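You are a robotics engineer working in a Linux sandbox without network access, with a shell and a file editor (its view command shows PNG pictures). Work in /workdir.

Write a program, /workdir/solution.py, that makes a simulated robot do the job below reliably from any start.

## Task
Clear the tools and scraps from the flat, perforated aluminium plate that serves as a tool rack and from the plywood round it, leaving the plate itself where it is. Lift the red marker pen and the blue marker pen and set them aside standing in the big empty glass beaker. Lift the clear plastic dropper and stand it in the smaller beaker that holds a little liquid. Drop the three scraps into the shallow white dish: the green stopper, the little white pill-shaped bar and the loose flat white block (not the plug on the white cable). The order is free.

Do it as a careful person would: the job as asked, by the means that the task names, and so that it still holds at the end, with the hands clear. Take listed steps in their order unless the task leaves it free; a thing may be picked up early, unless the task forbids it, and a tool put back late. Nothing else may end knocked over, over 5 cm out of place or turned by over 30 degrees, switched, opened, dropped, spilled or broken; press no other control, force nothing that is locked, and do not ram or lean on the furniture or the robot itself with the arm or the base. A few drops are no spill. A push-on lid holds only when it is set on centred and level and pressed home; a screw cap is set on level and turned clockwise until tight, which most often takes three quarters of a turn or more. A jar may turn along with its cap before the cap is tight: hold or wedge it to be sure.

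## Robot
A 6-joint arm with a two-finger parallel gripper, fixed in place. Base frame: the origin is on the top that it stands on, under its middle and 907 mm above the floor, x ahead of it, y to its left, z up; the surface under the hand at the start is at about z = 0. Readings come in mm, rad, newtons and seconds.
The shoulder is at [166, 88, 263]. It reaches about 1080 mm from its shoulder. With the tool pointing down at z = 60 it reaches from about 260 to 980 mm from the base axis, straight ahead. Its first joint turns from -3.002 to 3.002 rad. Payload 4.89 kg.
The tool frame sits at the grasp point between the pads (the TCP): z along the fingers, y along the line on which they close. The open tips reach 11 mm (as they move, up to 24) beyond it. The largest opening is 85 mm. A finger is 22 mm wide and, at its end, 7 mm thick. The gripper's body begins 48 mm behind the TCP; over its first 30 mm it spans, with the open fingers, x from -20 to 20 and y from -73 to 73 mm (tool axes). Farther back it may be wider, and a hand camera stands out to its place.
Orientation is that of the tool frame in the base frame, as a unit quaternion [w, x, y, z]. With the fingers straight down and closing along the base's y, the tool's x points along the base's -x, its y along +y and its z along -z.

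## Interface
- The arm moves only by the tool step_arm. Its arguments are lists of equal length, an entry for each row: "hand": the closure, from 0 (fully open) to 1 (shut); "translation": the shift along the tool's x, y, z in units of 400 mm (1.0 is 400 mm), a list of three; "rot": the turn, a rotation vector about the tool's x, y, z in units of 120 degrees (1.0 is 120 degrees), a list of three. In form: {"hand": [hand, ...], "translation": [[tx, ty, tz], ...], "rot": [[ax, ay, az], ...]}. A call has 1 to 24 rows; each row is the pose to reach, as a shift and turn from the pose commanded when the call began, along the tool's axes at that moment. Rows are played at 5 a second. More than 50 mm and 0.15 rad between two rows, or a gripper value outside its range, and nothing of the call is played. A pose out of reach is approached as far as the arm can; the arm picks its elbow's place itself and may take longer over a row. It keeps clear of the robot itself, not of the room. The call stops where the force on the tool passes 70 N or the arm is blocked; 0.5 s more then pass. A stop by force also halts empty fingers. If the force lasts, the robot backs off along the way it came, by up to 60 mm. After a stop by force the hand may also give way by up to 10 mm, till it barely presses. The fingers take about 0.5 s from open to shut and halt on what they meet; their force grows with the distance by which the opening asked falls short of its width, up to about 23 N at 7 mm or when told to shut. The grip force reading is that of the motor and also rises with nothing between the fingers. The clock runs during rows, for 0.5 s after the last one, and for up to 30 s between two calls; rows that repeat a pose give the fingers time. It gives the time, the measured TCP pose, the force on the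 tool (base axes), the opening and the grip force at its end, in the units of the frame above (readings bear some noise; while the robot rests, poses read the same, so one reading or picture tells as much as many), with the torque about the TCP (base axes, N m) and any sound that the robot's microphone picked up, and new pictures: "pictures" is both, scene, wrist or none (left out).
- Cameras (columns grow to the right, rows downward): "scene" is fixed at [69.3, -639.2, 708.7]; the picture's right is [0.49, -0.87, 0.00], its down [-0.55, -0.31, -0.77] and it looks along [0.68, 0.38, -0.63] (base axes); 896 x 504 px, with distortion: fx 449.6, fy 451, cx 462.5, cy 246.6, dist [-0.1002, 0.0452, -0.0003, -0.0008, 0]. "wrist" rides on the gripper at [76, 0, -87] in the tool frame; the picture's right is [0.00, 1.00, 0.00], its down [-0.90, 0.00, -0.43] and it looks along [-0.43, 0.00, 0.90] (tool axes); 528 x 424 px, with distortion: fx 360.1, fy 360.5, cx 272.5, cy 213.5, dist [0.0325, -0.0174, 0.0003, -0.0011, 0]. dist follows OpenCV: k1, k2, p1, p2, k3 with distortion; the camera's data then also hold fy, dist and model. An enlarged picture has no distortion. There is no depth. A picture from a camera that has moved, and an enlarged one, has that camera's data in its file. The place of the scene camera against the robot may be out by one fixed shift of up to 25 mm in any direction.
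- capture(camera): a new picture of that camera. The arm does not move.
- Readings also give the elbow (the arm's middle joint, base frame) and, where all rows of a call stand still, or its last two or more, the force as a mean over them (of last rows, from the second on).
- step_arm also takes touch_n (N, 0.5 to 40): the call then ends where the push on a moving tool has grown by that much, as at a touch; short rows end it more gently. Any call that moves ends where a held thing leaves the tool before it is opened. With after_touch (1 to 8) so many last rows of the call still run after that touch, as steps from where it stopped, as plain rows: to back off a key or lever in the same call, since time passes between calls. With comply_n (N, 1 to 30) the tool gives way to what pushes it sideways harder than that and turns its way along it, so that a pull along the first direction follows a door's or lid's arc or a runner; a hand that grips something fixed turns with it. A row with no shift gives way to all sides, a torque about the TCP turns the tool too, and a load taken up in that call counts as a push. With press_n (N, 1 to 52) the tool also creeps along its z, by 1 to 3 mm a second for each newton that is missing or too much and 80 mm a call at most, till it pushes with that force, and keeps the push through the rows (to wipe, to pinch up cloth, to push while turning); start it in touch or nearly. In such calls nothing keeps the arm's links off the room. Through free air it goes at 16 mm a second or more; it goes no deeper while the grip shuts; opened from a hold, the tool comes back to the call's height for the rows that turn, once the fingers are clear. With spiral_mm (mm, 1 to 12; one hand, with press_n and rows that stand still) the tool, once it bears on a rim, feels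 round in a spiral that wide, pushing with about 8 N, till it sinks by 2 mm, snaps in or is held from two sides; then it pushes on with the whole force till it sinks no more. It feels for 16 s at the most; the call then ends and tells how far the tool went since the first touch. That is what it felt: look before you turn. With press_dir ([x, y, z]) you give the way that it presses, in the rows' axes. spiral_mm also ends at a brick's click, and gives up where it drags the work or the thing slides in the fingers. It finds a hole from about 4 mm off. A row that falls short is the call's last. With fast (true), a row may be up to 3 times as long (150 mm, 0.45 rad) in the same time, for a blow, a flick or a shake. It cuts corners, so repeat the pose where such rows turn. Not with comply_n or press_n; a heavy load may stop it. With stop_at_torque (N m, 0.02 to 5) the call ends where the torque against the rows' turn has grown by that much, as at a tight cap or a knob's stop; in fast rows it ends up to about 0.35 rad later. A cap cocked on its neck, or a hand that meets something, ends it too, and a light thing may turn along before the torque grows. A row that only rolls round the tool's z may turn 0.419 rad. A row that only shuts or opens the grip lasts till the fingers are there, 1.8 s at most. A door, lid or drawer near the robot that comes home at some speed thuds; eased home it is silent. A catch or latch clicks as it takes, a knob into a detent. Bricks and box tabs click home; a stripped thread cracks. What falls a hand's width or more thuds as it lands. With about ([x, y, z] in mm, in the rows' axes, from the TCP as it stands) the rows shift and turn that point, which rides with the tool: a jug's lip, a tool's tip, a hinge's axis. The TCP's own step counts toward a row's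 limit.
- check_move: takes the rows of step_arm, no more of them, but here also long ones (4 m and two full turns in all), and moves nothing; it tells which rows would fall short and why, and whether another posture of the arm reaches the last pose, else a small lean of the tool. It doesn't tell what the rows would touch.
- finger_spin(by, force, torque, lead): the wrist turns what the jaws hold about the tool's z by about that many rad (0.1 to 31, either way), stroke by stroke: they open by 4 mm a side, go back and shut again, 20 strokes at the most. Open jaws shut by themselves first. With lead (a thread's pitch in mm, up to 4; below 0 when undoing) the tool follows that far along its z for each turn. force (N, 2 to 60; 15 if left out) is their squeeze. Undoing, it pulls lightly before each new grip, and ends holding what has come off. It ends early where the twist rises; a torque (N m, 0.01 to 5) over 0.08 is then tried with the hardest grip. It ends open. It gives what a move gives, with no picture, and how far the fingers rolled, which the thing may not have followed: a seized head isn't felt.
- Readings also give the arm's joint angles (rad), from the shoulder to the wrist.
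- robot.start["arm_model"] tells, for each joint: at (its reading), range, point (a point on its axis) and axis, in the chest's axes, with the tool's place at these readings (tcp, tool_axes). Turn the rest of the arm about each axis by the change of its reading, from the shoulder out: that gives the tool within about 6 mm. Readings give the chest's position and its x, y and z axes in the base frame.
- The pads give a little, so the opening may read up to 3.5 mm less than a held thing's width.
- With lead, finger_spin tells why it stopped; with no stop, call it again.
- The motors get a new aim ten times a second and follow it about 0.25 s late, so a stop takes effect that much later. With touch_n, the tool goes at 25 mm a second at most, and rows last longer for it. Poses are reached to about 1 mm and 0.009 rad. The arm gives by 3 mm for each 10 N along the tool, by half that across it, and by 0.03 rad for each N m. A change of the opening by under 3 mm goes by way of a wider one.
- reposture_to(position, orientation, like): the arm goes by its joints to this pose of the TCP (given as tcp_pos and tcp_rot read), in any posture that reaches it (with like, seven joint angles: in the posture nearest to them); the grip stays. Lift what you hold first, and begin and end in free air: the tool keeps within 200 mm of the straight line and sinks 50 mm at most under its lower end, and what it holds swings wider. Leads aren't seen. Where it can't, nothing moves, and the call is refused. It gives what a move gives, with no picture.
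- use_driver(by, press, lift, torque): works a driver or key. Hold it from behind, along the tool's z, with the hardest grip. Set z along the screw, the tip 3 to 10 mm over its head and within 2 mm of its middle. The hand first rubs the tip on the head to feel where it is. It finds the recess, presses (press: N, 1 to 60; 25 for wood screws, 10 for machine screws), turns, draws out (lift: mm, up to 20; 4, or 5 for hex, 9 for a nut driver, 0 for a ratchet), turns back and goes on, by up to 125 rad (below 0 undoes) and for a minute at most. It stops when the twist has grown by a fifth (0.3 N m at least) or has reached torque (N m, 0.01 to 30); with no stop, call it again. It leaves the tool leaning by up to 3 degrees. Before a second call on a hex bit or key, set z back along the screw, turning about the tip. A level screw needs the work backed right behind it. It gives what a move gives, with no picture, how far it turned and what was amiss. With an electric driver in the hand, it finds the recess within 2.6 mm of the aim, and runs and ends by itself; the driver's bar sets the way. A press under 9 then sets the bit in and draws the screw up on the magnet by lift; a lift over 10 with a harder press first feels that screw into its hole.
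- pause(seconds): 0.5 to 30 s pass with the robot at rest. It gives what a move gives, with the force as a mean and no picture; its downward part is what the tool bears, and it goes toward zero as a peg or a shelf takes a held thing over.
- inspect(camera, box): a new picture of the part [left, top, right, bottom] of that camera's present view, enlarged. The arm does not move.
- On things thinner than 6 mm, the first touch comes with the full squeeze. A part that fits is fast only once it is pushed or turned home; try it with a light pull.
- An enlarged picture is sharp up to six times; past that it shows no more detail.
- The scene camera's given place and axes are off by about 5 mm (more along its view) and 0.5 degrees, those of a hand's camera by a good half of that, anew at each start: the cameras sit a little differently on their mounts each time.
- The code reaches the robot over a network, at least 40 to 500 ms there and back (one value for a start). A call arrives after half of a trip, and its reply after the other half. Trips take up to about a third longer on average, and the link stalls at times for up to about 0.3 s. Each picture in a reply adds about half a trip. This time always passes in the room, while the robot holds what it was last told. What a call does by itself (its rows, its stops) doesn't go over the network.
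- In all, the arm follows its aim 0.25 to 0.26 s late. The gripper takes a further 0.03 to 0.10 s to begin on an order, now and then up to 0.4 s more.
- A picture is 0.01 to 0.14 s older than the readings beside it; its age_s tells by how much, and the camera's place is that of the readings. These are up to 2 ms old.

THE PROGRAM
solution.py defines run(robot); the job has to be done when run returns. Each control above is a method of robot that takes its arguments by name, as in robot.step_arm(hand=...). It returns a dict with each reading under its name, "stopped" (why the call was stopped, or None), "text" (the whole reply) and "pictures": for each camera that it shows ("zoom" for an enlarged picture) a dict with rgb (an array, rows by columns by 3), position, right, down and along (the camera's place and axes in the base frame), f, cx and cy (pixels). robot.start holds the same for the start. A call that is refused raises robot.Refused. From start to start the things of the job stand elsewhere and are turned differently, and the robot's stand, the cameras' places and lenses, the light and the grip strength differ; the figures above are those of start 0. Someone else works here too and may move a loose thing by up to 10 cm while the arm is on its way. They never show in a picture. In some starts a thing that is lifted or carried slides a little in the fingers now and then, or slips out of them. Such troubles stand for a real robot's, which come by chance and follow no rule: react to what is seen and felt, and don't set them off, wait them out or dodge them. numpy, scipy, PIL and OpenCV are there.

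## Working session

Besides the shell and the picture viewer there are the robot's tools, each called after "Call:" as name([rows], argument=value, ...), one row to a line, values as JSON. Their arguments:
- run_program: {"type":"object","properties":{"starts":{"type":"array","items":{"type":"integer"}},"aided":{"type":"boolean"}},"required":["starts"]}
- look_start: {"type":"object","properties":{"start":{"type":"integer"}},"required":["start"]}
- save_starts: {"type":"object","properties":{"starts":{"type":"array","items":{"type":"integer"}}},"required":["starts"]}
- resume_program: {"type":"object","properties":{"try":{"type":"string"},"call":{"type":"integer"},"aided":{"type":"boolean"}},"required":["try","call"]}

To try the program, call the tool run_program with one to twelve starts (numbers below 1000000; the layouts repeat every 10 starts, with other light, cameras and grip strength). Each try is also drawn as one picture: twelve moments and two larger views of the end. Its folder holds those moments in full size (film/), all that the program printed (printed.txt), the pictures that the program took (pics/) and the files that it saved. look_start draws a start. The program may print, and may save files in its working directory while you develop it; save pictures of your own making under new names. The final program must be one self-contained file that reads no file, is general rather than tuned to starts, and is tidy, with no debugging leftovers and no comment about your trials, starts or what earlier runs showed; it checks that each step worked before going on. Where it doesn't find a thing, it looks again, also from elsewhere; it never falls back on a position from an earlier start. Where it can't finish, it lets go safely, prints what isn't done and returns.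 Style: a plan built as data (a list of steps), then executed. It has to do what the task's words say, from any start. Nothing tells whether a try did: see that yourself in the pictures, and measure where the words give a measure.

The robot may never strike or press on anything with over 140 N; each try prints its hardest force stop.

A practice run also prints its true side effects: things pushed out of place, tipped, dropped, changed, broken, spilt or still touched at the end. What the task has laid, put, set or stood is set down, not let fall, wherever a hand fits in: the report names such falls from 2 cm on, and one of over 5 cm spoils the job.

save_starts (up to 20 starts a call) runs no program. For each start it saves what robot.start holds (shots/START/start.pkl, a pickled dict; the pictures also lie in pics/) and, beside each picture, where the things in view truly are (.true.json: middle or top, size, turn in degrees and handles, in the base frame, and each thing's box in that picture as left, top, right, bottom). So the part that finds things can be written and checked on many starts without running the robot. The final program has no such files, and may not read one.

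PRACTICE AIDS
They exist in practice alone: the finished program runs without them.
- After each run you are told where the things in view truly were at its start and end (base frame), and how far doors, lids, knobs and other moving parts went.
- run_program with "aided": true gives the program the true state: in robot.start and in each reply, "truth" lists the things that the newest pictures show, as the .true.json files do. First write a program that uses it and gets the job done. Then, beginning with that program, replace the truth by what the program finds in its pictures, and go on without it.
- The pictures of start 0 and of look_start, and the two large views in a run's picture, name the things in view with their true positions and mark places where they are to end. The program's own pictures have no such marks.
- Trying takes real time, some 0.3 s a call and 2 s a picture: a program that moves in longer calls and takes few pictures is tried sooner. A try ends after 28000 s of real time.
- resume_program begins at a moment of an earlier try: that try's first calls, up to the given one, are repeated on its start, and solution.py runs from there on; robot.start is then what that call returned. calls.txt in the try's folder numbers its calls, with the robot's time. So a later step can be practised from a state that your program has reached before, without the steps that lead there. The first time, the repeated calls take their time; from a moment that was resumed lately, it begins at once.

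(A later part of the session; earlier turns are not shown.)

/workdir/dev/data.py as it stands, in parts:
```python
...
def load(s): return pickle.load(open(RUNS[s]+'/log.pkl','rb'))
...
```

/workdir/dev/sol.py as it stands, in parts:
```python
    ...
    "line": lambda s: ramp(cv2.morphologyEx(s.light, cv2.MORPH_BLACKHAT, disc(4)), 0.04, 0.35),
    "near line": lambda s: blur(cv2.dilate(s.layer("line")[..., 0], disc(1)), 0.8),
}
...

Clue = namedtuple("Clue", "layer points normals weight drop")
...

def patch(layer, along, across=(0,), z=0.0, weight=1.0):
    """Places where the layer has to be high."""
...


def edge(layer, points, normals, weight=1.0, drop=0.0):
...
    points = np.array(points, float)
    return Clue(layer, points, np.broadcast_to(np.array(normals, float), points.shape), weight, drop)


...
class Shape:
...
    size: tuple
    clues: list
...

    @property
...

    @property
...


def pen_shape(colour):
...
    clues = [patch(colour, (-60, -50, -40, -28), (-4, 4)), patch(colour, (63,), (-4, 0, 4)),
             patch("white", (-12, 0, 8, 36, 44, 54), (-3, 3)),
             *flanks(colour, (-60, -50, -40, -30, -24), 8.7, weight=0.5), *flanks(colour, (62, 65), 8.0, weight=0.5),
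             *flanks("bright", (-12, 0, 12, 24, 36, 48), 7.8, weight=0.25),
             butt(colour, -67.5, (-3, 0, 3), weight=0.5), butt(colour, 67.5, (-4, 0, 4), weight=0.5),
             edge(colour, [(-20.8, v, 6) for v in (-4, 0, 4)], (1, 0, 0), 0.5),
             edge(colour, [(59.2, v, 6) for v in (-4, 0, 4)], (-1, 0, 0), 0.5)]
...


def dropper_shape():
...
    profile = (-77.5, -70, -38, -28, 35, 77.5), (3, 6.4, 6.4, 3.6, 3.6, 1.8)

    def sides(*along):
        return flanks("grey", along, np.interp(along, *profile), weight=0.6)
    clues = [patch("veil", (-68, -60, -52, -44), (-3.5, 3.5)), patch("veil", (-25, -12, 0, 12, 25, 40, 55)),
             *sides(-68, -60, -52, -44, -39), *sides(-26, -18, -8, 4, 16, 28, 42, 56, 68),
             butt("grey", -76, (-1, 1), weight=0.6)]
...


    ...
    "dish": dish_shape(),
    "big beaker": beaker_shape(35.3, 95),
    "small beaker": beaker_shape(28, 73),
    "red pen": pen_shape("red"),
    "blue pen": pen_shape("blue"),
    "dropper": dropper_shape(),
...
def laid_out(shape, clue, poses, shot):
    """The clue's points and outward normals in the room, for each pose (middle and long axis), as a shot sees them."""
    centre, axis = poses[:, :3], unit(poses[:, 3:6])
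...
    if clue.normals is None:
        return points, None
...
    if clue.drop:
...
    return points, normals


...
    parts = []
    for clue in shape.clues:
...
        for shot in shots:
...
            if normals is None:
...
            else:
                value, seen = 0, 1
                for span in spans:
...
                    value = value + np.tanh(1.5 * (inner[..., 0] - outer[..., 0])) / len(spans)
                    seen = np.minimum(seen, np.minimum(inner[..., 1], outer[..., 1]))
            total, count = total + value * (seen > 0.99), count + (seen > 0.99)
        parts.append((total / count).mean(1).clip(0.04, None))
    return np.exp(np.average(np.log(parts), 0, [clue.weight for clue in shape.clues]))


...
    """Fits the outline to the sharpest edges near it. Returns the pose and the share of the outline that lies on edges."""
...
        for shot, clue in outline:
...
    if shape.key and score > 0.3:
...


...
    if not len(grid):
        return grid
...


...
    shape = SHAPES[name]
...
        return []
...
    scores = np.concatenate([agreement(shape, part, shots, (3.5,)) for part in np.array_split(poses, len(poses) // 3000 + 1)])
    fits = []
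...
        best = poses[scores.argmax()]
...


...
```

View /workdir/dev/m0.png

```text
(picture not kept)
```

View /workdir/dev/m1.png

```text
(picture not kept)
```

```bash
mkdir -p /workdir/dev/parts; cd /workdir/dev/parts
cat > 1_arm.py <<'E'
RANDOM = np.random.default_rng(0)
UP = np.array([0.0, 0.0, 1.0])
CAMERA_AT = np.array([76.0, 0.0, -87.0])
CAMERA_PITCH = np.arctan2(0.43, 0.903)
WIDEST = 85.0


class Setback(Exception):
    """A step went wrong in a way that another attempt may mend."""


# ---------------------------------------------------------------- geometry

def norm(v):
    return np.linalg.norm(v, axis=-1)


def dot(a, b):
    return (a * b).sum(-1)


def unit(v):
    return v / np.maximum(norm(v), 1e-9)[..., None]


def heading(angle):
    return np.stack([np.cos(angle), np.sin(angle), np.zeros_like(angle)], -1)


def bearing(v):
    return np.arctan2(v[..., 1], v[..., 0])


def turn(vector):
    return Rotation.from_rotvec(vector).as_matrix()


def frame(x, z):
    return np.stack([x, np.cross(z, x), z], -1)


def carried(points, p, R):
    """Points of the tool frame, in the room, for one pose or for many."""
    return points @ np.swapaxes(R, -1, -2) + p[..., None, :]


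def circle(radius, z=0.0, first=0.0, last=2 * np.pi, count=12):
    return heading(np.linspace(first, last, count, endpoint=False)) * radius + UP * z


def lattice(*ranges):
    return np.stack(np.meshgrid(*ranges, indexing="ij"), -1).reshape(-1, len(ranges))


def short(value, wanted):
    """By how much a value falls short of what is wanted."""
    return np.maximum(wanted - value, 0)


def climb(score, start, spread, rounds=9, tries=120):
    """Random search that narrows round its best guesses."""
    best, scatter = np.array(start, float), np.diag(np.square(spread))
    for _ in range(rounds):
        guesses = RANDOM.multivariate_normal(best, scatter, tries, method="eigh", check_valid="ignore")
        guesses[0] = best
        elite = guesses[np.argsort(-score(guesses))[:tries // 8]]
        scatter = 0.25 * scatter + 0.75 * (elite - best).T @ (elite - best) / len(elite)
        best = elite.mean(0)
    finalists = np.array([best, elite[0]])
    values = score(finalists)
    return finalists[values.argmax()], values.max()


def best_within(score, low, high, tries=1500, seeds=3):
    """The best parameters between two bounds: wide sampling, then a climb from the best samples."""
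    low, high = np.array(low, float), np.array(high, float)
    guesses = RANDOM.uniform(low, high, (tries, len(low)))

    def bounded(values):
        inside = values.clip(low, high)
        return score(inside) - norm((values - inside) / (high - low))
    results = [climb(bounded, guess, (high - low) / 8, 12) for guess in guesses[np.argsort(-score(guesses))[:seeds]]]
    best, value = max(results, key=lambda result: result[1])
    return best.clip(low, high), value


# ---------------------------------------------------------------- the arm and its hand

def tip_depth(gap):
    """How far the fingertips reach beyond the TCP at this opening."""
    return np.sqrt(57.5 ** 2 - (gap / 2 - 5.7) ** 2) - 33.0


# One finger as boxes (low corner, high corner), measured from the inner edge of its tip.
FINGER = np.array([[(-11, 0, -38), (11, 7.5, 0)], [(-11, 7.5, -38), (11, 14, -10)],
                   [(-14, 0, -54), (14, 19, -33)], [(-20, -6, -80), (20, 38, -51)]], float)
FINGER_POINTS = np.vstack([lattice(*map(np.linspace, *box, (5, 3, 3))) for box in FINGER])
BODY_POINTS = np.vstack([circle(44, z, count=16) for z in (-60, -80, -105, -135, -170)]
                        + [lattice((58, 82, 106), (-24, 0, 24), (-124, -100, -76))])


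def on_fingers(points, gap):
    """Points given on one finger, on both of them in the tool frame, for one opening or for many."""
    shift = np.stack([np.zeros_like(gap), gap / 2, tip_depth(gap)], -1)[..., None, :]
    return np.concatenate([points + shift, (points + shift) * [1, -1, 1]], -2)


def pose_of(reply):
    w, x, y, z = reply["tcp_rot"]
    return np.array(reply["tcp_pos"], float), Rotation.from_quat([x, y, z, w]).as_matrix()


def camera_pose(eye, target, azimuth, lead=np.radians(8)):
    """The tool's pose that puts the camera at eye, with the target a little above the picture's middle."""
    along = unit(target - eye)
    right = unit(np.cross(heading(azimuth), along))
    R = frame(np.cross(right, along), along) @ turn([0, CAMERA_PITCH - lead, 0])
    return eye - R @ CAMERA_AT, R


class Kinematics:
    """The arm with its elbow up, in closed form."""

    TURNING = [0, 1, 3, 4, 5, 6]

    def __init__(self, start):
        model = start["arm_model"]
        point, axis, self.limits = (np.array(model[key])[self.TURNING] for key in ("point", "axis", "range"))
        self.origin = point[0] + start["chest position"]
        self.upper, self.fore = (norm(np.cross(point[i + 1] - point[i], axis[1])) for i in (1, 2))
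        self.offset = (point[4] - point[0]) @ axis[1]
        self.wrist = abs((point[5] - point[4]) @ axis[4])
        self.hand = (np.array(model["tcp"]) - point[4]) @ axis[5]

    def forward(self, joints):
        out, side = heading(joints[..., 0]), heading(joints[..., 0] + np.pi / 2)
        _, q1, q2, q3, q4, q5 = np.moveaxis(joints[..., None], -2, 0)
        pitch = q1 + q2 - q3
        u = np.cos(pitch) * out - np.sin(pitch) * UP
        z = np.cos(q4) * side - np.sin(q4) * (np.sin(pitch) * out + np.cos(pitch) * UP)
        x = -u * np.cos(q5) - np.cross(z, u) * np.sin(q5)
        reach = self.upper * np.sin(q1) + self.fore * np.sin(q1 + q2)
        rise = self.upper * np.cos(q1) + self.fore * np.cos(q1 + q2)
        return self.origin + reach * out + rise * UP + self.offset * side + self.wrist * u + self.hand * z, frame(x, z)

    def inverse(self, p, R):
        """The joint angles for poses, and the slack that they leave (below 0: out of reach)."""
        x, z = R[..., 0], R[..., 2]
        centre = p - self.hand * z - self.origin
        radius = norm(centre[..., :2])
        q0 = bearing(centre) - np.arcsin(self.offset / np.maximum(radius, self.offset))
        out, side = heading(q0), heading(q0 + np.pi / 2)
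        q4 = np.arccos(dot(z, side).clip(-1, 1))
        pitch = np.arctan2(-dot(z, out), -z[..., 2])
        u = np.cos(pitch)[..., None] * out - np.sin(pitch)[..., None] * UP
        a, b = dot(centre - self.wrist * u, out), (centre - self.wrist * u)[..., 2]
        bend = (a * a + b * b - self.upper ** 2 - self.fore ** 2) / (2 * self.upper * self.fore)
        q2 = np.arccos(bend.clip(-1, 1))
        q1 = np.arctan2(a, b) - np.arctan2(self.fore * np.sin(q2), self.upper + self.fore * np.cos(q2))
        joints = np.stack([q0, q1, q2, q1 + q2 - pitch, q4, np.arctan2(-dot(x, np.cross(z, u)), -dot(x, u))], -1)
        within = np.minimum(joints - self.limits[:, 0], self.limits[:, 1] - joints).min(-1)
        return joints, np.min([within - 0.08, (radius - self.offset - 110) / 200, 2 * (0.97 - abs(bend)), np.sin(q4) - 0.45], 0)

    def slack(self, p, R):
        return self.inverse(p, R)[1]


class Arm:
    """Moves the tool through poses given in the base frame."""

    def __init__(self, robot):
        self.robot, self.reply, self.kinematics = robot, robot.start, Kinematics(robot.start)
        self.closure = 0.0

    @property
    def pose(self):
        return pose_of(self.reply)

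    @property
    def gap(self):
        return np.float64(self.reply["finger_gap"])

    @property
    def joints(self):
        return np.array(self.reply["joint angles"])[Kinematics.TURNING]

    def play(self, places, turns, closures=None, **options):
        """Plays poses row by row. Returns why the arm stopped early, if it did."""
        closures = [self.closure] * len(places) if closures is None else closures
        for first in range(0, len(places), 24):
            (p, R), rows = self.pose, slice(first, first + 24)
            self.reply = self.robot.step_arm(
                hand=[float(closure) for closure in closures[rows]],
                translation=((places[rows] - p) @ R / 400).tolist(),
                rot=(Rotation.from_matrix(R.T @ turns[rows]).as_rotvec() / np.radians(120)).tolist(), **options)
            if self.reply["stopped"]:
                break
        return self.reply["stopped"]

    def follow(self, places, turns, stride, **options):
        """Follows a finely given path, in rows of at most stride mm."""
        angles = Rotation.from_matrix(np.swapaxes(turns[:-1], 1, 2) @ turns[1:]).magnitude()
        effort = np.append(0, np.cumsum(np.maximum(norm(np.diff(places, axis=0)) / stride, angles / 0.12) + 1e-9))
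        marks = np.linspace(0, effort[-1], int(np.ceil(effort[-1])) + 1)[1:]
        marks = np.append(marks, marks[-1])
        rows = np.column_stack([np.interp(marks, effort, column) for column in places.T])
        return self.play(rows, Slerp(effort, Rotation.from_matrix(turns))(marks).as_matrix(), **options)

    def line(self, p, R, stride=25.0, **options):
        """Goes straight to a place, or through several."""
        places = np.vstack([self.pose[0], p])
        return self.follow(places, np.array([self.pose[1]] + [R] * (len(places) - 1)), stride, **options)

    def grip(self, *gaps):
        """Takes the fingers through these openings, with the tool at rest."""
        closures = [min(max(1 - gap / WIDEST, 0), 1) for gap in gaps + gaps[-1:]]
        self.closure = closures[-1]
        self.play(*(np.array([part] * len(closures)) for part in self.pose), closures)
E
cat > 0_head.py <<'E'
"""Clears the tool rack: the pens and the dropper are stood in their beakers, the scraps laid in the dish.

All things are found with the hand camera, by fitting their shapes to pictures from several sides. The same
pictures give a height map, against which grasps, ways and placings are planned. Lengths are in mm.
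"""
from collections import namedtuple
from dataclasses import dataclass, replace

import cv2
import numpy as np
from scipy import ndimage
from scipy.spatial.transform import Rotation, Slerp

E
cat > 2_vis.py <<'E'


# ---------------------------------------------------------------- pictures

def blur(image, sigma):
    return cv2.GaussianBlur(image, (0, 0), sigma)


def disc(radius):
    size = 2 * int(round(radius)) + 1
    return cv2.getStructuringElement(cv2.MORPH_ELLIPSE, (size, size))


def ramp(value, low, high):
    return np.clip((value - low) / (high - low), 0, 1).astype(np.float32)


def lookup(image, pixels):
    """The image's values at these pixels; zero outside it."""
    count = pixels.size // 2
    flat = np.zeros((-(-count // 1024), 1024, 2), np.float32)
    flat.reshape(-1, 2)[:count] = pixels.reshape(-1, 2)
    values = cv2.remap(image, flat, None, cv2.INTER_LINEAR)
    return values.reshape(-1, *image.shape[2:])[:count].reshape(pixels.shape[:-1] + image.shape[2:])


# Kinds of evidence, from a shot's brightness, yellowness and redness as against the plywood's.
LAYERS = {
    "wood": lambda s: ramp(s.yellow, -0.17, -0.09) * ramp(s.yellow, 0.35, 0.25) * ramp(s.red, -0.15, -0.08) * ramp(s.red, 0.3, 0.15),
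    "red": lambda s: ramp(s.red - 0.3 * s.yellow, 0.15, 0.6),
    "blue": lambda s: ramp(s.yellow, -0.42, -0.8),
    "green": lambda s: ramp(s.red - 0.4 * s.yellow, -0.2, -0.65) * ramp(s.yellow, -0.3, -0.1),
    "white": lambda s: ramp(s.yellow, -0.14, -0.23) * ramp(s.yellow, -0.62, -0.48) * ramp(s.light, -0.3, 0.05),
    "bright": lambda s: (s.light - 0.8 * np.clip(s.yellow, -0.33, 0.1)) / 0.35,
    "grey": lambda s: np.clip(-s.yellow, -0.08, 0.24) / 0.13,
    "veil": lambda s: ramp(s.yellow, -0.06, -0.13) * ramp(s.yellow, -0.3, -0.24) * ramp(s.light, 0.25, 0.08) * ramp(s.light, -0.6, -0.35),
    "line": lambda s: ramp(cv2.morphologyEx(s.light, cv2.MORPH_BLACKHAT, disc(4)), 0.04, 0.35),
    "near line": lambda s: blur(cv2.dilate(s.layer("line")[..., 0], disc(1)), 0.8),
}


class Shot:
    """One undistorted picture of the hand camera, with its colours measured against the plywood's."""

    def __init__(self, reply, error, timber=None):
        picture = reply["pictures"]["wrist"]
        self.K = np.array([[picture["f"], 0, picture["cx"]], [0, picture["fy"], picture["cy"]], [0, 0, 1]])
        size = picture["rgb"].shape[1::-1]
        maps = cv2.initUndistortRectifyMap(self.K, np.array(picture["dist"]), None, self.K, size, cv2.CV_32FC1)
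        self.rgb = rgb = cv2.remap(picture["rgb"], *maps, cv2.INTER_CUBIC, borderMode=cv2.BORDER_REPLICATE).astype(np.float32)
        axes = np.column_stack([picture["right"], picture["down"], picture["along"]])
        self.given = np.array(picture["position"]), Rotation.from_matrix(axes).as_matrix()
        self.hand, self.gap = pose_of(reply), np.float64(reply["finger_gap"])
        self.mount(error)
        self.open = self.past_fingers(rgb.shape[:2], 2 if error.any() else 15)
        r, g, b = np.log(blur(rgb, 0.6) + 6).transpose(2, 0, 1)
        tone = np.dstack([(r + g + b) / 3, (r + g) / 2 - b, r - g])
        usual, leeway = ([4.9, 0.45, 0.17], [0.7, 0.25, 0.13]) if timber is None else (timber, [0.6, 0.13, 0.06])
        plywood = (abs(tone - usual) < leeway).all(2) & (self.open > 0)
        self.timber = np.median(tone[plywood], 0) if plywood.mean() > 0.04 else np.array(usual)
        self.light, self.yellow, self.red = np.float32(tone - self.timber).transpose(2, 0, 1).copy()
        self.layers = {}

    def mount(self, error):
        """Sets the camera's true place, from the error of its mounting (a shift and a turn)."""
        self.eye = self.given[0] + self.given[1] @ error[:3]
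        self.axes = self.given[1] @ turn(error[3:])

    def past_fingers(self, size, margin):
        mask = np.ones(size, np.float32)
        for box in FINGER:
            corners = self.project(carried(on_fingers(lattice(*box.T), self.gap), *self.hand))
            for part in np.split(np.int32(corners.clip(-3000, 3000)), 2):
                cv2.fillConvexPoly(mask, cv2.convexHull(part), 0)
        return cv2.erode(mask, disc(margin), borderValue=0)

    def project(self, points):
        local = (points - self.eye) @ (self.axes @ self.K.T)
        return local[..., :2] / np.maximum(local[..., 2:], 1.0)

    def on_level(self, pixels, z):
        """Where the rays through these pixels reach the height z."""
        flat = (np.asarray(pixels, float) - self.K[:2, 2]) / np.diag(self.K)[:2]
        rays = flat @ self.axes[:, :2].T + self.axes[:, 2]
        return self.eye + rays * ((z - self.eye[2]) / np.minimum(rays[..., 2], -1e-3))[..., None]

    def layer(self, name):
        """The named kind of evidence, paired with the mask of what the fingers leave in view."""
        if name not in self.layers:
            self.layers[name] = np.dstack([np.float32(LAYERS[name](self)), self.open])
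        return self.layers[name]

    def sample(self, name, points):
        return lookup(self.layer(name), self.project(points))


def wood_grain(shot, sigma):
    """The plywood's grain at one scale, its slopes, and where it is valid."""
    mask = cv2.erode(np.float32(shot.layer("wood").min(2) > 0.5), disc(3), borderValue=0)
    fine, coarse = (blur(shot.light * mask, s) / (blur(mask, s) + 1e-4) for s in (sigma, 2.5 * sigma))
    return np.dstack([fine - coarse, *np.gradient(fine - coarse)[::-1], cv2.erode(mask, disc(sigma + 1), borderValue=0)])


def calibrate(shots):
    """The camera's mounting error that makes all shots agree on the grain of the bench's top."""
    error, prior = np.zeros(6), np.diag(1 / np.array([3.0] * 3 + [0.005] * 3) ** 2)
    grid = lattice(np.arange(150, 1000, 2.5), np.arange(-750, 0, 2.5), [0.0])
    for sigma in (5.0, 3.0, 1.8, 1.0):
        grains = [wood_grain(shot, sigma) for shot in shots]
        points = grid[sum(lookup(grain, shot.project(grid))[:, 3] > 0.99 for shot, grain in zip(shots, grains)) > 1]
        for _ in range(6):
            values, slopes, seen = [], [], []
            for shot, grain in zip(shots, grains):
                shot.mount(error)
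                pixels = shot.project(points)
                found, columns = lookup(grain, pixels), []
                for nudge in np.diag([0.1] * 3 + [2e-4] * 3):
                    shot.mount(error + nudge)
                    columns.append(dot(shot.project(points) - pixels, found[:, 1:3]) / nudge.sum())
                values.append(found[:, 0])
                slopes.append(np.column_stack(columns))
                seen.append(found[:, 3] > 0.99)
            values, slopes, seen = np.array(values), np.array(slopes), np.array(seen)
            share = seen / np.maximum(seen.sum(0), 1)
            misfit = (values - (values * share).sum(0))[seen]
            slopes = (slopes - (slopes * share[..., None]).sum(0))[seen]
            weighted = slopes.T / ((1.5 * np.median(abs(misfit))) ** 2 + misfit ** 2 / 4) / (20 * sigma ** 2)
            error = error - np.linalg.solve(weighted @ slopes + prior, weighted @ misfit + prior @ error)
    return error
E
cat > 3_fit.py <<'E'


# ---------------------------------------------------------------- shapes, and finding them

Clue = namedtuple("Clue", "layer points normals weight drop")
Hold = namedtuple("Hold", "first last width crosswise foot cost")


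def patch(layer, along, across=(0,), z=0.0, weight=1.0):
    """Places where the layer has to be high."""
    return Clue(layer, lattice(along, across, [z]), None, weight, 0.0)


def edge(layer, points, normals, weight=1.0, drop=0.0):
    """Places on an outline, where the layer has to fall toward the outside; lower by drop on sides that face the camera."""
    points = np.array(points, float)
    return Clue(layer, points, np.broadcast_to(np.array(normals, float), points.shape), weight, drop)


def flanks(layer, along, radius, z=0.0, weight=1.0, drop=0.0):
    along, radius = np.broadcast_arrays(along, radius)
    return [edge(layer, [(u, side * r, z) for u, r in zip(along, radius)], (0, side, 0), weight, drop) for side in (1, -1)]


def butt(layer, at, across, z=0.0, weight=1.0, drop=0.0):
    return edge(layer, [(at, v, z) for v in across], (np.sign(at), 0, 0), weight, drop)


@dataclass
class Shape:
    """A thing in its own frame: x along it, z up or, if it is round, toward the camera."""
    size: tuple
    clues: list
    least: float            # the score from which it counts as seen
    levels: tuple           # the heights at which its middle is sought
    headings: tuple = (0,)  # the turns at which it is sought, in degrees
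    key: tuple = None       # its most telling layer, with the place along it and the radius of a spot of that
    profile: tuple = None   # if it is round: places along it, and its radius there
    holds: tuple = ()

    @property
    def lies(self):
        return len(self.levels) > 1

    @property
    def long(self):
        return self.lies and self.size[0] > 100


def pen_shape(colour):
    """The cap lies toward -x."""
    clues = [patch(colour, (-60, -50, -40, -28), (-4, 4)), patch(colour, (63,), (-4, 0, 4)),
             patch("white", (-12, 0, 8, 36, 44, 54), (-3, 3)),
             *flanks(colour, (-60, -50, -40, -30, -24), 8.7, weight=0.5), *flanks(colour, (62, 65), 8.0, weight=0.5),
             *flanks("bright", (-12, 0, 12, 24, 36, 48), 7.8, weight=0.25),
             butt(colour, -67.5, (-3, 0, 3), weight=0.5), butt(colour, 67.5, (-4, 0, 4), weight=0.5),
             edge(colour, [(-20.8, v, 6) for v in (-4, 0, 4)], (1, 0, 0), 0.5),
             edge(colour, [(59.2, v, 6) for v in (-4, 0, 4)], (-1, 0, 0), 0.5)]
    return Shape((135, 17.5, 17.5), clues, 0.55, (9, 21), range(0, 360, 5), (colour, -44, 4),
                 ((-67.5, -21, -20, 67.5), (9, 9, 8.3, 8.3)),
                 (Hold(-54, -30, 18.5, False, 1, 0.5), Hold(30, 54, 16.6, False, -1, 0.0)))


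def dropper_shape():
    """The bulb lies toward -x."""
    profile = (-77.5, -70, -38, -28, 35, 77.5), (3, 6.4, 6.4, 3.6, 3.6, 1.8)

    def sides(*along):
        return flanks("grey", along, np.interp(along, *profile), weight=0.6)
    clues = [patch("veil", (-68, -60, -52, -44), (-3.5, 3.5)), patch("veil", (-25, -12, 0, 12, 25, 40, 55)),
             *sides(-68, -60, -52, -44, -39), *sides(-26, -18, -8, 4, 16, 28, 42, 56, 68),
             butt("grey", -76, (-1, 1), weight=0.6)]
    return Shape((155, 12.7, 12.7), clues, 0.6, (7, 17), np.arange(0, 360, 2.5), ("veil", -55, 2.5), profile,
                 (Hold(-63, -45, 12.7, False, 1, 0.0),))


def bar_shape():
    clues = [patch("white", (-8, -4, 4, 8), (-1.5, 1.5)), *flanks("bright", (-7, -3.5, 0, 3.5, 7), 4.0),
             butt("bright", -12.2, (-1.2, 0, 1.2)), butt("bright", 12.2, (-1.2, 0, 1.2))]
    return Shape((25, 8.5, 8.5), clues, 0.6, (4.3, 16.3), range(0, 180, 15), ("white", 0, 1.5),
                 ((-12.5, 12.5), (4.3, 4.3)), (Hold(-10, 10, 8.5, False, 0, 0.0),))


def box_shape(inside, outline, length, width, height, drop, least):
    along, across, top = np.linspace(-0.36, 0.36, 5) * length, np.linspace(-0.28, 0.28, 3) * width, height / 2
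    clues = [patch(inside, along, across, top), *flanks(outline, along, width / 2, top, drop=drop),
             butt(outline, -length / 2, across, top, drop=drop), butt(outline, length / 2, across, top, drop=drop)]
    holds = Hold(-0.4 * length, 0.4 * length, width, False, 0, 0.0), Hold(-0.3 * width, 0.3 * width, length, True, 0, 1.0)
    return Shape((length, width, height), clues, least, (top, top + 12), range(0, 180, 12), (inside, 0, width / 2 - 3.5), None, holds)


def dish_shape():
    arcs = [circle(66.5, 9.5, a, a + np.pi / 2, 8) for a in np.arange(4) * np.pi / 2]
    clues = [Clue("white", np.vstack([circle(30), circle(52)]), None, 2, 0.0)]
    clues += [edge("bright", arc, unit(arc * [1, 1, 0])) for arc in arcs]
    return Shape((135, 135, 19), clues, 0.5, (9.5,), key=("white", 0, 45))


def beaker_shape(radius, height):
    top = height / 2
    arcs = [circle(radius - 1, top - 1, a, a + np.pi / 2, 9) for a in np.arange(4) * np.pi / 2]
    clues = [Clue("near line", arc, None, 0.5, 0.0) for arc in arcs] + [Clue("line", np.vstack(arcs), None, 1, 0.0)]
    clues += [Clue("wood", circle(radius + 12, -top, count=16), None, 1, 0.0),
              Clue("wood", circle(radius + 7, top, count=16), None, 0.5, 0.0)]
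    return Shape((2 * radius, 2 * radius, height), clues, 0.42, (top,))


SHAPES = {
    "dish": dish_shape(),
    "big beaker": beaker_shape(35.3, 95),
    "small beaker": beaker_shape(28, 73),
    "red pen": pen_shape("red"),
    "blue pen": pen_shape("blue"),
    "dropper": dropper_shape(),
    "stopper": box_shape("green", "green", 23, 12.5, 19, 13, 0.3),
    "block": box_shape("white", "bright", 40, 20, 8, 0, 0.65),
    "bar": bar_shape(),
}


@dataclass
class Thing:
    name: str
    centre: np.ndarray
    axis: np.ndarray
    score: float = 0.0
    sharp: float = 1.0

    @property
    def shape(self):
        return SHAPES[self.name]

    @property
    def pose(self):
        return np.append(self.centre, self.axis)

    @property
    def merit(self):
        return self.score * np.sqrt(self.sharp)

    @property
    def seen(self):
        return self.merit >= self.shape.least


def laid_out(shape, clue, poses, shot):
    """The clue's points and outward normals in the room, for each pose (middle and long axis), as a shot sees them."""
    centre, axis = poses[:, :3], unit(poses[:, 3:6])
    across = unit(np.cross(shot.eye - centre if shape.profile else UP, axis))
    axes = np.stack([axis, across, np.cross(axis, across)], 1)
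    points = centre[:, None] + clue.points @ axes
    if clue.normals is None:
        return points, None
    normals = clue.normals @ axes
    if clue.drop:
        points[..., 2] -= clue.drop * (dot(shot.eye - points, normals) > 0)
    return points, normals


def agreement(shape, poses, shots, spans=(1.2, 3.0)):
    """How well the shots bear out each pose of a shape, from 0 to 1. What is out of view counts as doubtful."""
    parts = []
    for clue in shape.clues:
        total, count = 0.07, 0.2
        for shot in shots:
            points, normals = laid_out(shape, clue, poses, shot)
            if normals is None:
                value, seen = np.moveaxis(shot.sample(clue.layer, points), -1, 0)
            else:
                value, seen = 0, 1
                for span in spans:
                    inner, outer = (shot.sample(clue.layer, points + normals * s) for s in (-span, span))
                    value = value + np.tanh(1.5 * (inner[..., 0] - outer[..., 0])) / len(spans)
                    seen = np.minimum(seen, np.minimum(inner[..., 1], outer[..., 1]))
            total, count = total + value * (seen > 0.99), count + (seen > 0.99)
        parts.append((total / count).mean(1).clip(0.04, None))
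    return np.exp(np.average(np.log(parts), 0, [clue.weight for clue in shape.clues]))


def trace_edges(shape, pose, shots, slack):
    """Fits the outline to the sharpest edges near it. Returns the pose and the share of the outline that lies on edges."""
    start, slack = np.append(pose, 0.0), np.append(np.maximum(slack, 1e-4), 0.25)
    state, steps = start, np.arange(-3, 3.1, 0.25)
    outline = [(shot, clue) for clue in shape.clues if clue.normals is not None for shot in shots]
    for window in (2.5, 1.5, 1.0):
        marks, weights, shares = [], [], []
        for shot, clue in outline:
            points, normals = (part[0] for part in laid_out(shape, clue, state[None], shot))
            profile = shot.sample(clue.layer, points[:, None] + normals[:, None] * steps[:, None])
            fall = (profile[:, :-4, 0] - profile[:, 4:, 0]).clip(0)
            peak = steps[2:-2][(fall * np.exp(-0.5 * (steps[2:-2] / window) ** 2)).argmax(1)]
            near = fall ** 3 * (abs(steps[2:-2] - peak[:, None]) < 1.1) + 1e-9
            way = shot.project(points + normals) - shot.project(points)
            marks.append((shot.project(points + normals * (near @ steps[2:-2] / near.sum(1))[:, None]),
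                          way / (dot(way, way)[:, None] + 1e-6)))
            seen = profile[..., 1].min(1) > 0.99
            weights.append(ramp(np.cbrt(near.max(1)), 0.08, 0.25) * seen)
            shares.append(seen / len(seen))
        weights, shares = np.concatenate(weights), np.concatenate(shares)
        for _ in range(4):
            states = state + np.vstack([np.zeros(7), np.diag(slack * 0.01)])
            misfits = states[:, 6:] + np.hstack([dot(shot.project(laid_out(shape, clue, states, shot)[0]) - pixel, way)
                                                 for (shot, clue), (pixel, way) in zip(outline, marks)])
            slopes = (misfits[1:] - misfits[0]) / 0.01
            weighted = slopes * weights / (0.4 ** 2 + misfits[0] ** 2) / 3
            state = state - slack * np.linalg.solve(weighted @ slopes.T + np.eye(7), weighted @ misfits[0] + (state - start) / slack)
    on_edge = weights * np.exp(-0.5 * ((misfits[0] - state[6]) / 0.6) ** 2)
    return state[:6], on_edge @ shares / (shares.sum() + 1e-9)


def refine(thing, shots, reach=3.0, rise=True):
    """The thing's best fit near its present pose; without rise it keeps its height."""
    shape = thing.shape
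    swing = 1.75 * reach / shape.size[0] * shape.lies
    spread = np.array([reach, reach, 3.0 * rise * shape.lies, swing, swing, 0.06 * rise * shape.long])
    (pose, score), sharp = climb(lambda poses: agreement(shape, poses, shots), thing.pose, spread), 1.0
    if shape.key and score > 0.3:
        pose, sharp = trace_edges(shape, pose, shots, 2 * spread)
    return Thing(thing.name, pose[:3], unit(pose[3:]), score, sharp)


def likely_places(shape, shots, grid):
    """The places of a grid at which the shape's key spot, or a beaker's rim, shows best."""
    def share(layer, ring):
        found = sum(np.cumprod(shot.sample(layer, grid[:, None] + ring)[..., ::-1], -1) for shot in shots).sum(1)
        return found[:, 1] / (found[:, 0] + 0.4 * len(ring))
    if shape.key is None:
        rim = circle(shape.size[0] / 2 - 1, shape.size[2] / 2 - 1, count=10)
        return grid[np.argsort(-share("near line", rim) * share("wood", rim * [1.4, 1.4, -1]))[:3000]]
    layer, _, radius = shape.key
    top = 0 if shape.profile else shape.size[2] / 2
    grid = grid[share(layer, circle(0, top, count=1)) > 0.15]
    if not len(grid):
        return grid
    around = max(1.2 * shape.size[1], 12) if shape.lies else 0.6 * shape.size[1]
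    merit = share(layer, circle(radius, top, count=8)) - 0.7 * share(layer, circle(around, top))
    return grid[np.argsort(-merit)[:30000 // len(shape.headings)]]


def search(name, shots, area, allowed):
    """The best fits of the named thing within an area (x0, y0, x1, y1), best first."""
    shape = SHAPES[name]
    pitch = 2.5 if shape.size[1] < 100 else 5.0
    grid = lattice(np.arange(area[0], area[2], pitch), np.arange(area[1], area[3], pitch), shape.levels)
    places = likely_places(shape, shots, grid[allowed(grid)])
    if not len(places):
        return []
    axes = np.tile(heading(np.radians(shape.headings)), (len(places), 1))
    poses = np.hstack([np.repeat(places, len(shape.headings), 0) - (shape.key[1] if shape.key else 0) * axes, axes])
    scores = np.concatenate([agreement(shape, part, shots, (3.5,)) for part in np.array_split(poses, len(poses) // 3000 + 1)])
    fits = []
    while len(fits) < 4 and scores.max() > 0.15:
        best = poses[scores.argmax()]
        fits.append(refine(Thing(name, best[:3], best[3:]), shots))
        scores[norm(poses[:, :2] - best[:2]) < 15] = 0
    return sorted(fits, key=lambda thing: -thing.merit)
E
cat > 4_map.py <<'E'


# ---------------------------------------------------------------- the height map

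MAP_CORNER, MAP_CELL, MAP_CELLS = np.array([50.0, -850.0]), 1.5, 760
VOID = -20.0


def smooth_costs(cost, small=0.35, large=2.5):
    """Semi-global matching: sums the costs along rows and columns, with penalties for steps in height."""
    total = np.zeros_like(cost)
    for volume, out in ((cost, total), (cost.transpose(1, 0, 2), total.transpose(1, 0, 2))):
        for order in (range(len(volume)), reversed(range(len(volume)))):
            run = np.zeros_like(volume[0])
            for i in order:
                best = np.minimum(run, large)
                best[:, 1:] = np.minimum(best[:, 1:], run[:, :-1] + small)
                best[:, :-1] = np.minimum(best[:, :-1], run[:, 1:] + small)
                run = volume[i] + best
                run -= run.min(1, keepdims=True)
                out[i] += run
    return total


def heights_seen(shot, others, levels):
    """The height of what each pixel shows; NaN where no level fits, as beyond the bench's edge."""
    rows, cols = shot.open.shape
    corners = np.float32([[0, 0], [cols, 0], [cols, rows / 2], [0, rows / 2]])

    def local(image):
        return cv2.blur(image, (5, 5))
    mean = local(shot.light)
    spread = local(shot.light ** 2) - mean ** 2
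    noise = 4 * np.percentile(spread[shot.open > 0], 15) + 1e-5
    sources = [np.dstack([other.light, other.yellow, other.open]) for other in others]
    cost = np.full((rows, cols, len(levels) + 1), 0.47, np.float32)
    for k, z in enumerate(levels):
        parts = []
        for other, source in zip(others, sources):
            mapping = cv2.getPerspectiveTransform(corners, np.float32(other.project(shot.on_level(corners, z))))
            warped = cv2.warpPerspective(source, mapping, (cols, rows), flags=cv2.INTER_LINEAR | cv2.WARP_INVERSE_MAP)
            light, yellow, seen = cv2.split(warped)
            middle = local(light)
            both = spread + local(light ** 2) - middle ** 2
            misfit = (both - 2 * (local(light * shot.light) - middle * mean)) / (both + noise)
            misfit = np.minimum(misfit, 1) + np.minimum(3 * abs(yellow - shot.yellow), 0.5)
            parts.append(np.where(seen > 0.99, misfit, 0.5))
        cost[..., k] = 0.35 * np.mean(parts, 0) + 0.65 * np.min(parts, 0) + 0.001 * max(z, 0)
    heights = np.append(levels, np.nan).astype(np.float32)[smooth_costs(cost).argmin(2)]
    heights[(shot.open == 0) | ((spread < 4 * noise) & (heights > 35))] = np.nan
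    return heights


def cells_of(points):
    cells = ((points[..., :2] - MAP_CORNER) / MAP_CELL).round().astype(int).clip(0, MAP_CELLS - 1)
    return cells[..., 0], cells[..., 1]


def height_map(shots, levels):
    """The top of the surfaces on which at least two shots agree, cell by cell; VOID elsewhere."""
    views = [heights_seen(shot, sorted(shots, key=lambda other: norm(other.eye - shot.eye))[1:4], levels) for shot in shots]
    top = np.full((MAP_CELLS, MAP_CELLS), VOID, np.float32)
    for shot, heights in zip(shots, views):
        v, u = np.nonzero(np.isfinite(heights))
        points = shot.on_level(np.column_stack([u, v]), heights[v, u])
        agreed = np.zeros(len(points), bool)
        for other, theirs in zip(shots, views):
            if other is not shot:
                z, inside = lookup(np.dstack([theirs, other.open]), other.project(points)).T
                agreed |= (inside > 0.99) & (abs(z - points[:, 2]) < 1.4 * (levels[1] - levels[0]))
        np.maximum.at(top, cells_of(points[agreed]), points[agreed, 2])
    return top


def widened(top, by):
    """The height map with all that stands on it wider by so many mm, or narrower."""
    return (cv2.dilate if by > 0 else cv2.erode)(top, disc(abs(by) / MAP_CELL)) if by else top


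def headroom(top, points):
    """How far each set of points can sink before one of them meets the map."""
    return (points[..., 2] - top[cells_of(points)]).min(-1)


def outline(thing):
    """Points on the thing's upper side."""
    (length, width, height), profile = thing.shape.size, thing.shape.profile
    u, v = lattice(np.arange(-length / 2, length / 2 + 0.1), np.linspace(-1, 1, int(width) + 2)).T
    radius = np.interp(u, *profile) if profile else width / 2
    z = radius * np.sqrt(1 - v * v) if profile else np.full(len(u), height / 2)
    if not thing.shape.lies:
        u, v, z = (part[np.hypot(u, v * radius) <= radius] for part in (u, v, z))
    across = unit(np.cross(UP, thing.axis))
    return thing.centre + u[:, None] * thing.axis + (v * radius)[:, None] * across + z[:, None] * UP


def drawn(things):
    """A height map of these things alone."""
    top = np.full((MAP_CELLS, MAP_CELLS), VOID, np.float32)
    for points in map(outline, things):
        np.maximum.at(top, cells_of(points), points[:, 2])
    return top
E
cd ..; cat > build.sh <<'E'
#!/bin/sh
cat /workdir/dev/parts/[0-9]_*.py > /workdir/dev/sol.py
E
chmod +x build.sh; ./build.sh
cat > t1.py <<'E'
from sol import *; from data import *; from mont import *; import time,sys
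np.set_printoptions(precision=2,suppress=True,linewidth=170)
E=pickle.load(open('E.pkl','rb')); out={}
for s in RUNS:
    log,truth=load(s)
    sv=[r for r in log if r['tag']=='survey']
    t=time.time(); e=calibrate([Shot(r,np.zeros(6)) for r in sv]); 
    cl=[r for r in log if 'dropper' in r['tag'] or 'spacer' in r['tag']]
    e2=calibrate([Shot(r,e) for r in sv+cl]); e3=calibrate([Shot(r,e) for r in log[1:]])
    k=[1,1,1,57.3,57.3,57.3]
    print(s,e*k,(e2-e)*k,(e3-e)*k,round(time.time()-t))
    out[s]=e3
pickle.dump(out,open('E3.pkl','wb'))
E
python t1.py
```

```text
0 [-1.46 -0.24  1.05 -0.08 -0.06  0.01] [-0.53  0.2  -0.35  0.03  0.04  0.05] [-0.48  0.96 -0.34  0.12  0.02  0.07] 15
1 [ 1.43  1.39 11.24 -0.18  0.1   0.07] [-0.33  0.42 -0.7   0.06 -0.    0.05] [-0.41  0.03 -0.57  0.01 -0.    0.02] 15
12 [ 1.91  2.02 -2.73 -0.33  0.28 -0.05] [-0.62 -0.24  0.01 -0.03  0.06 -0.01] [-1.41 -1.94  0.41 -0.22  0.16 -0.06] 15
13 [ 0.44 -1.61 -2.83 -0.02  0.01 -0.31] [-0.36  0.3  -0.14  0.04  0.02  0.03] [-0.45 -0.25 -0.23 -0.02  0.01 -0.04] 14
14 [-0.54 -1.64  1.42 -0.31 -0.17  0.16] [-0.81  0.71 -0.45  0.09  0.07  0.03] [-0.55 -0.04 -0.43  0.    0.04 -0.04] 15
15 [ 0.74 -1.36 -2.54 -0.25  0.29  0.05] [ 0.27  0.75 -0.28  0.09 -0.06 -0.01] [-0.31 -0.15  0.23 -0.01 -0.   -0.12] 13
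16 [-0.72 -2.76 -6.34 -0.48 -0.15 -0.01] [-0.31 -0.13  0.52 -0.01  0.03 -0.01] [-0.14 -0.06  0.39 -0.   -0.   -0.03] 15
17 [ 0.23 -3.47  4.42  0.01 -0.1  -0.06] [ 0.29  1.49 -0.22  0.18 -0.05  0.03] [ 0.13  1.43 -0.04  0.17 -0.03 -0.03] 14
18 [ 1.88 -0.62 -0.73 -0.22  0.02 -0.32] [-1.01  0.55  0.08  0.07  0.1   0.01] [-1.25  0.19  0.31  0.03  0.1  -0.02] 15
19 [ 0.05  0.93 -1.77  0.02 -0.4  -0.06] [-0.29 -0.28 -0.27 -0.03  0.02 -0.02] [-0.76 -0.85 -0.08 -0.08  0.05  0.02] 15
```

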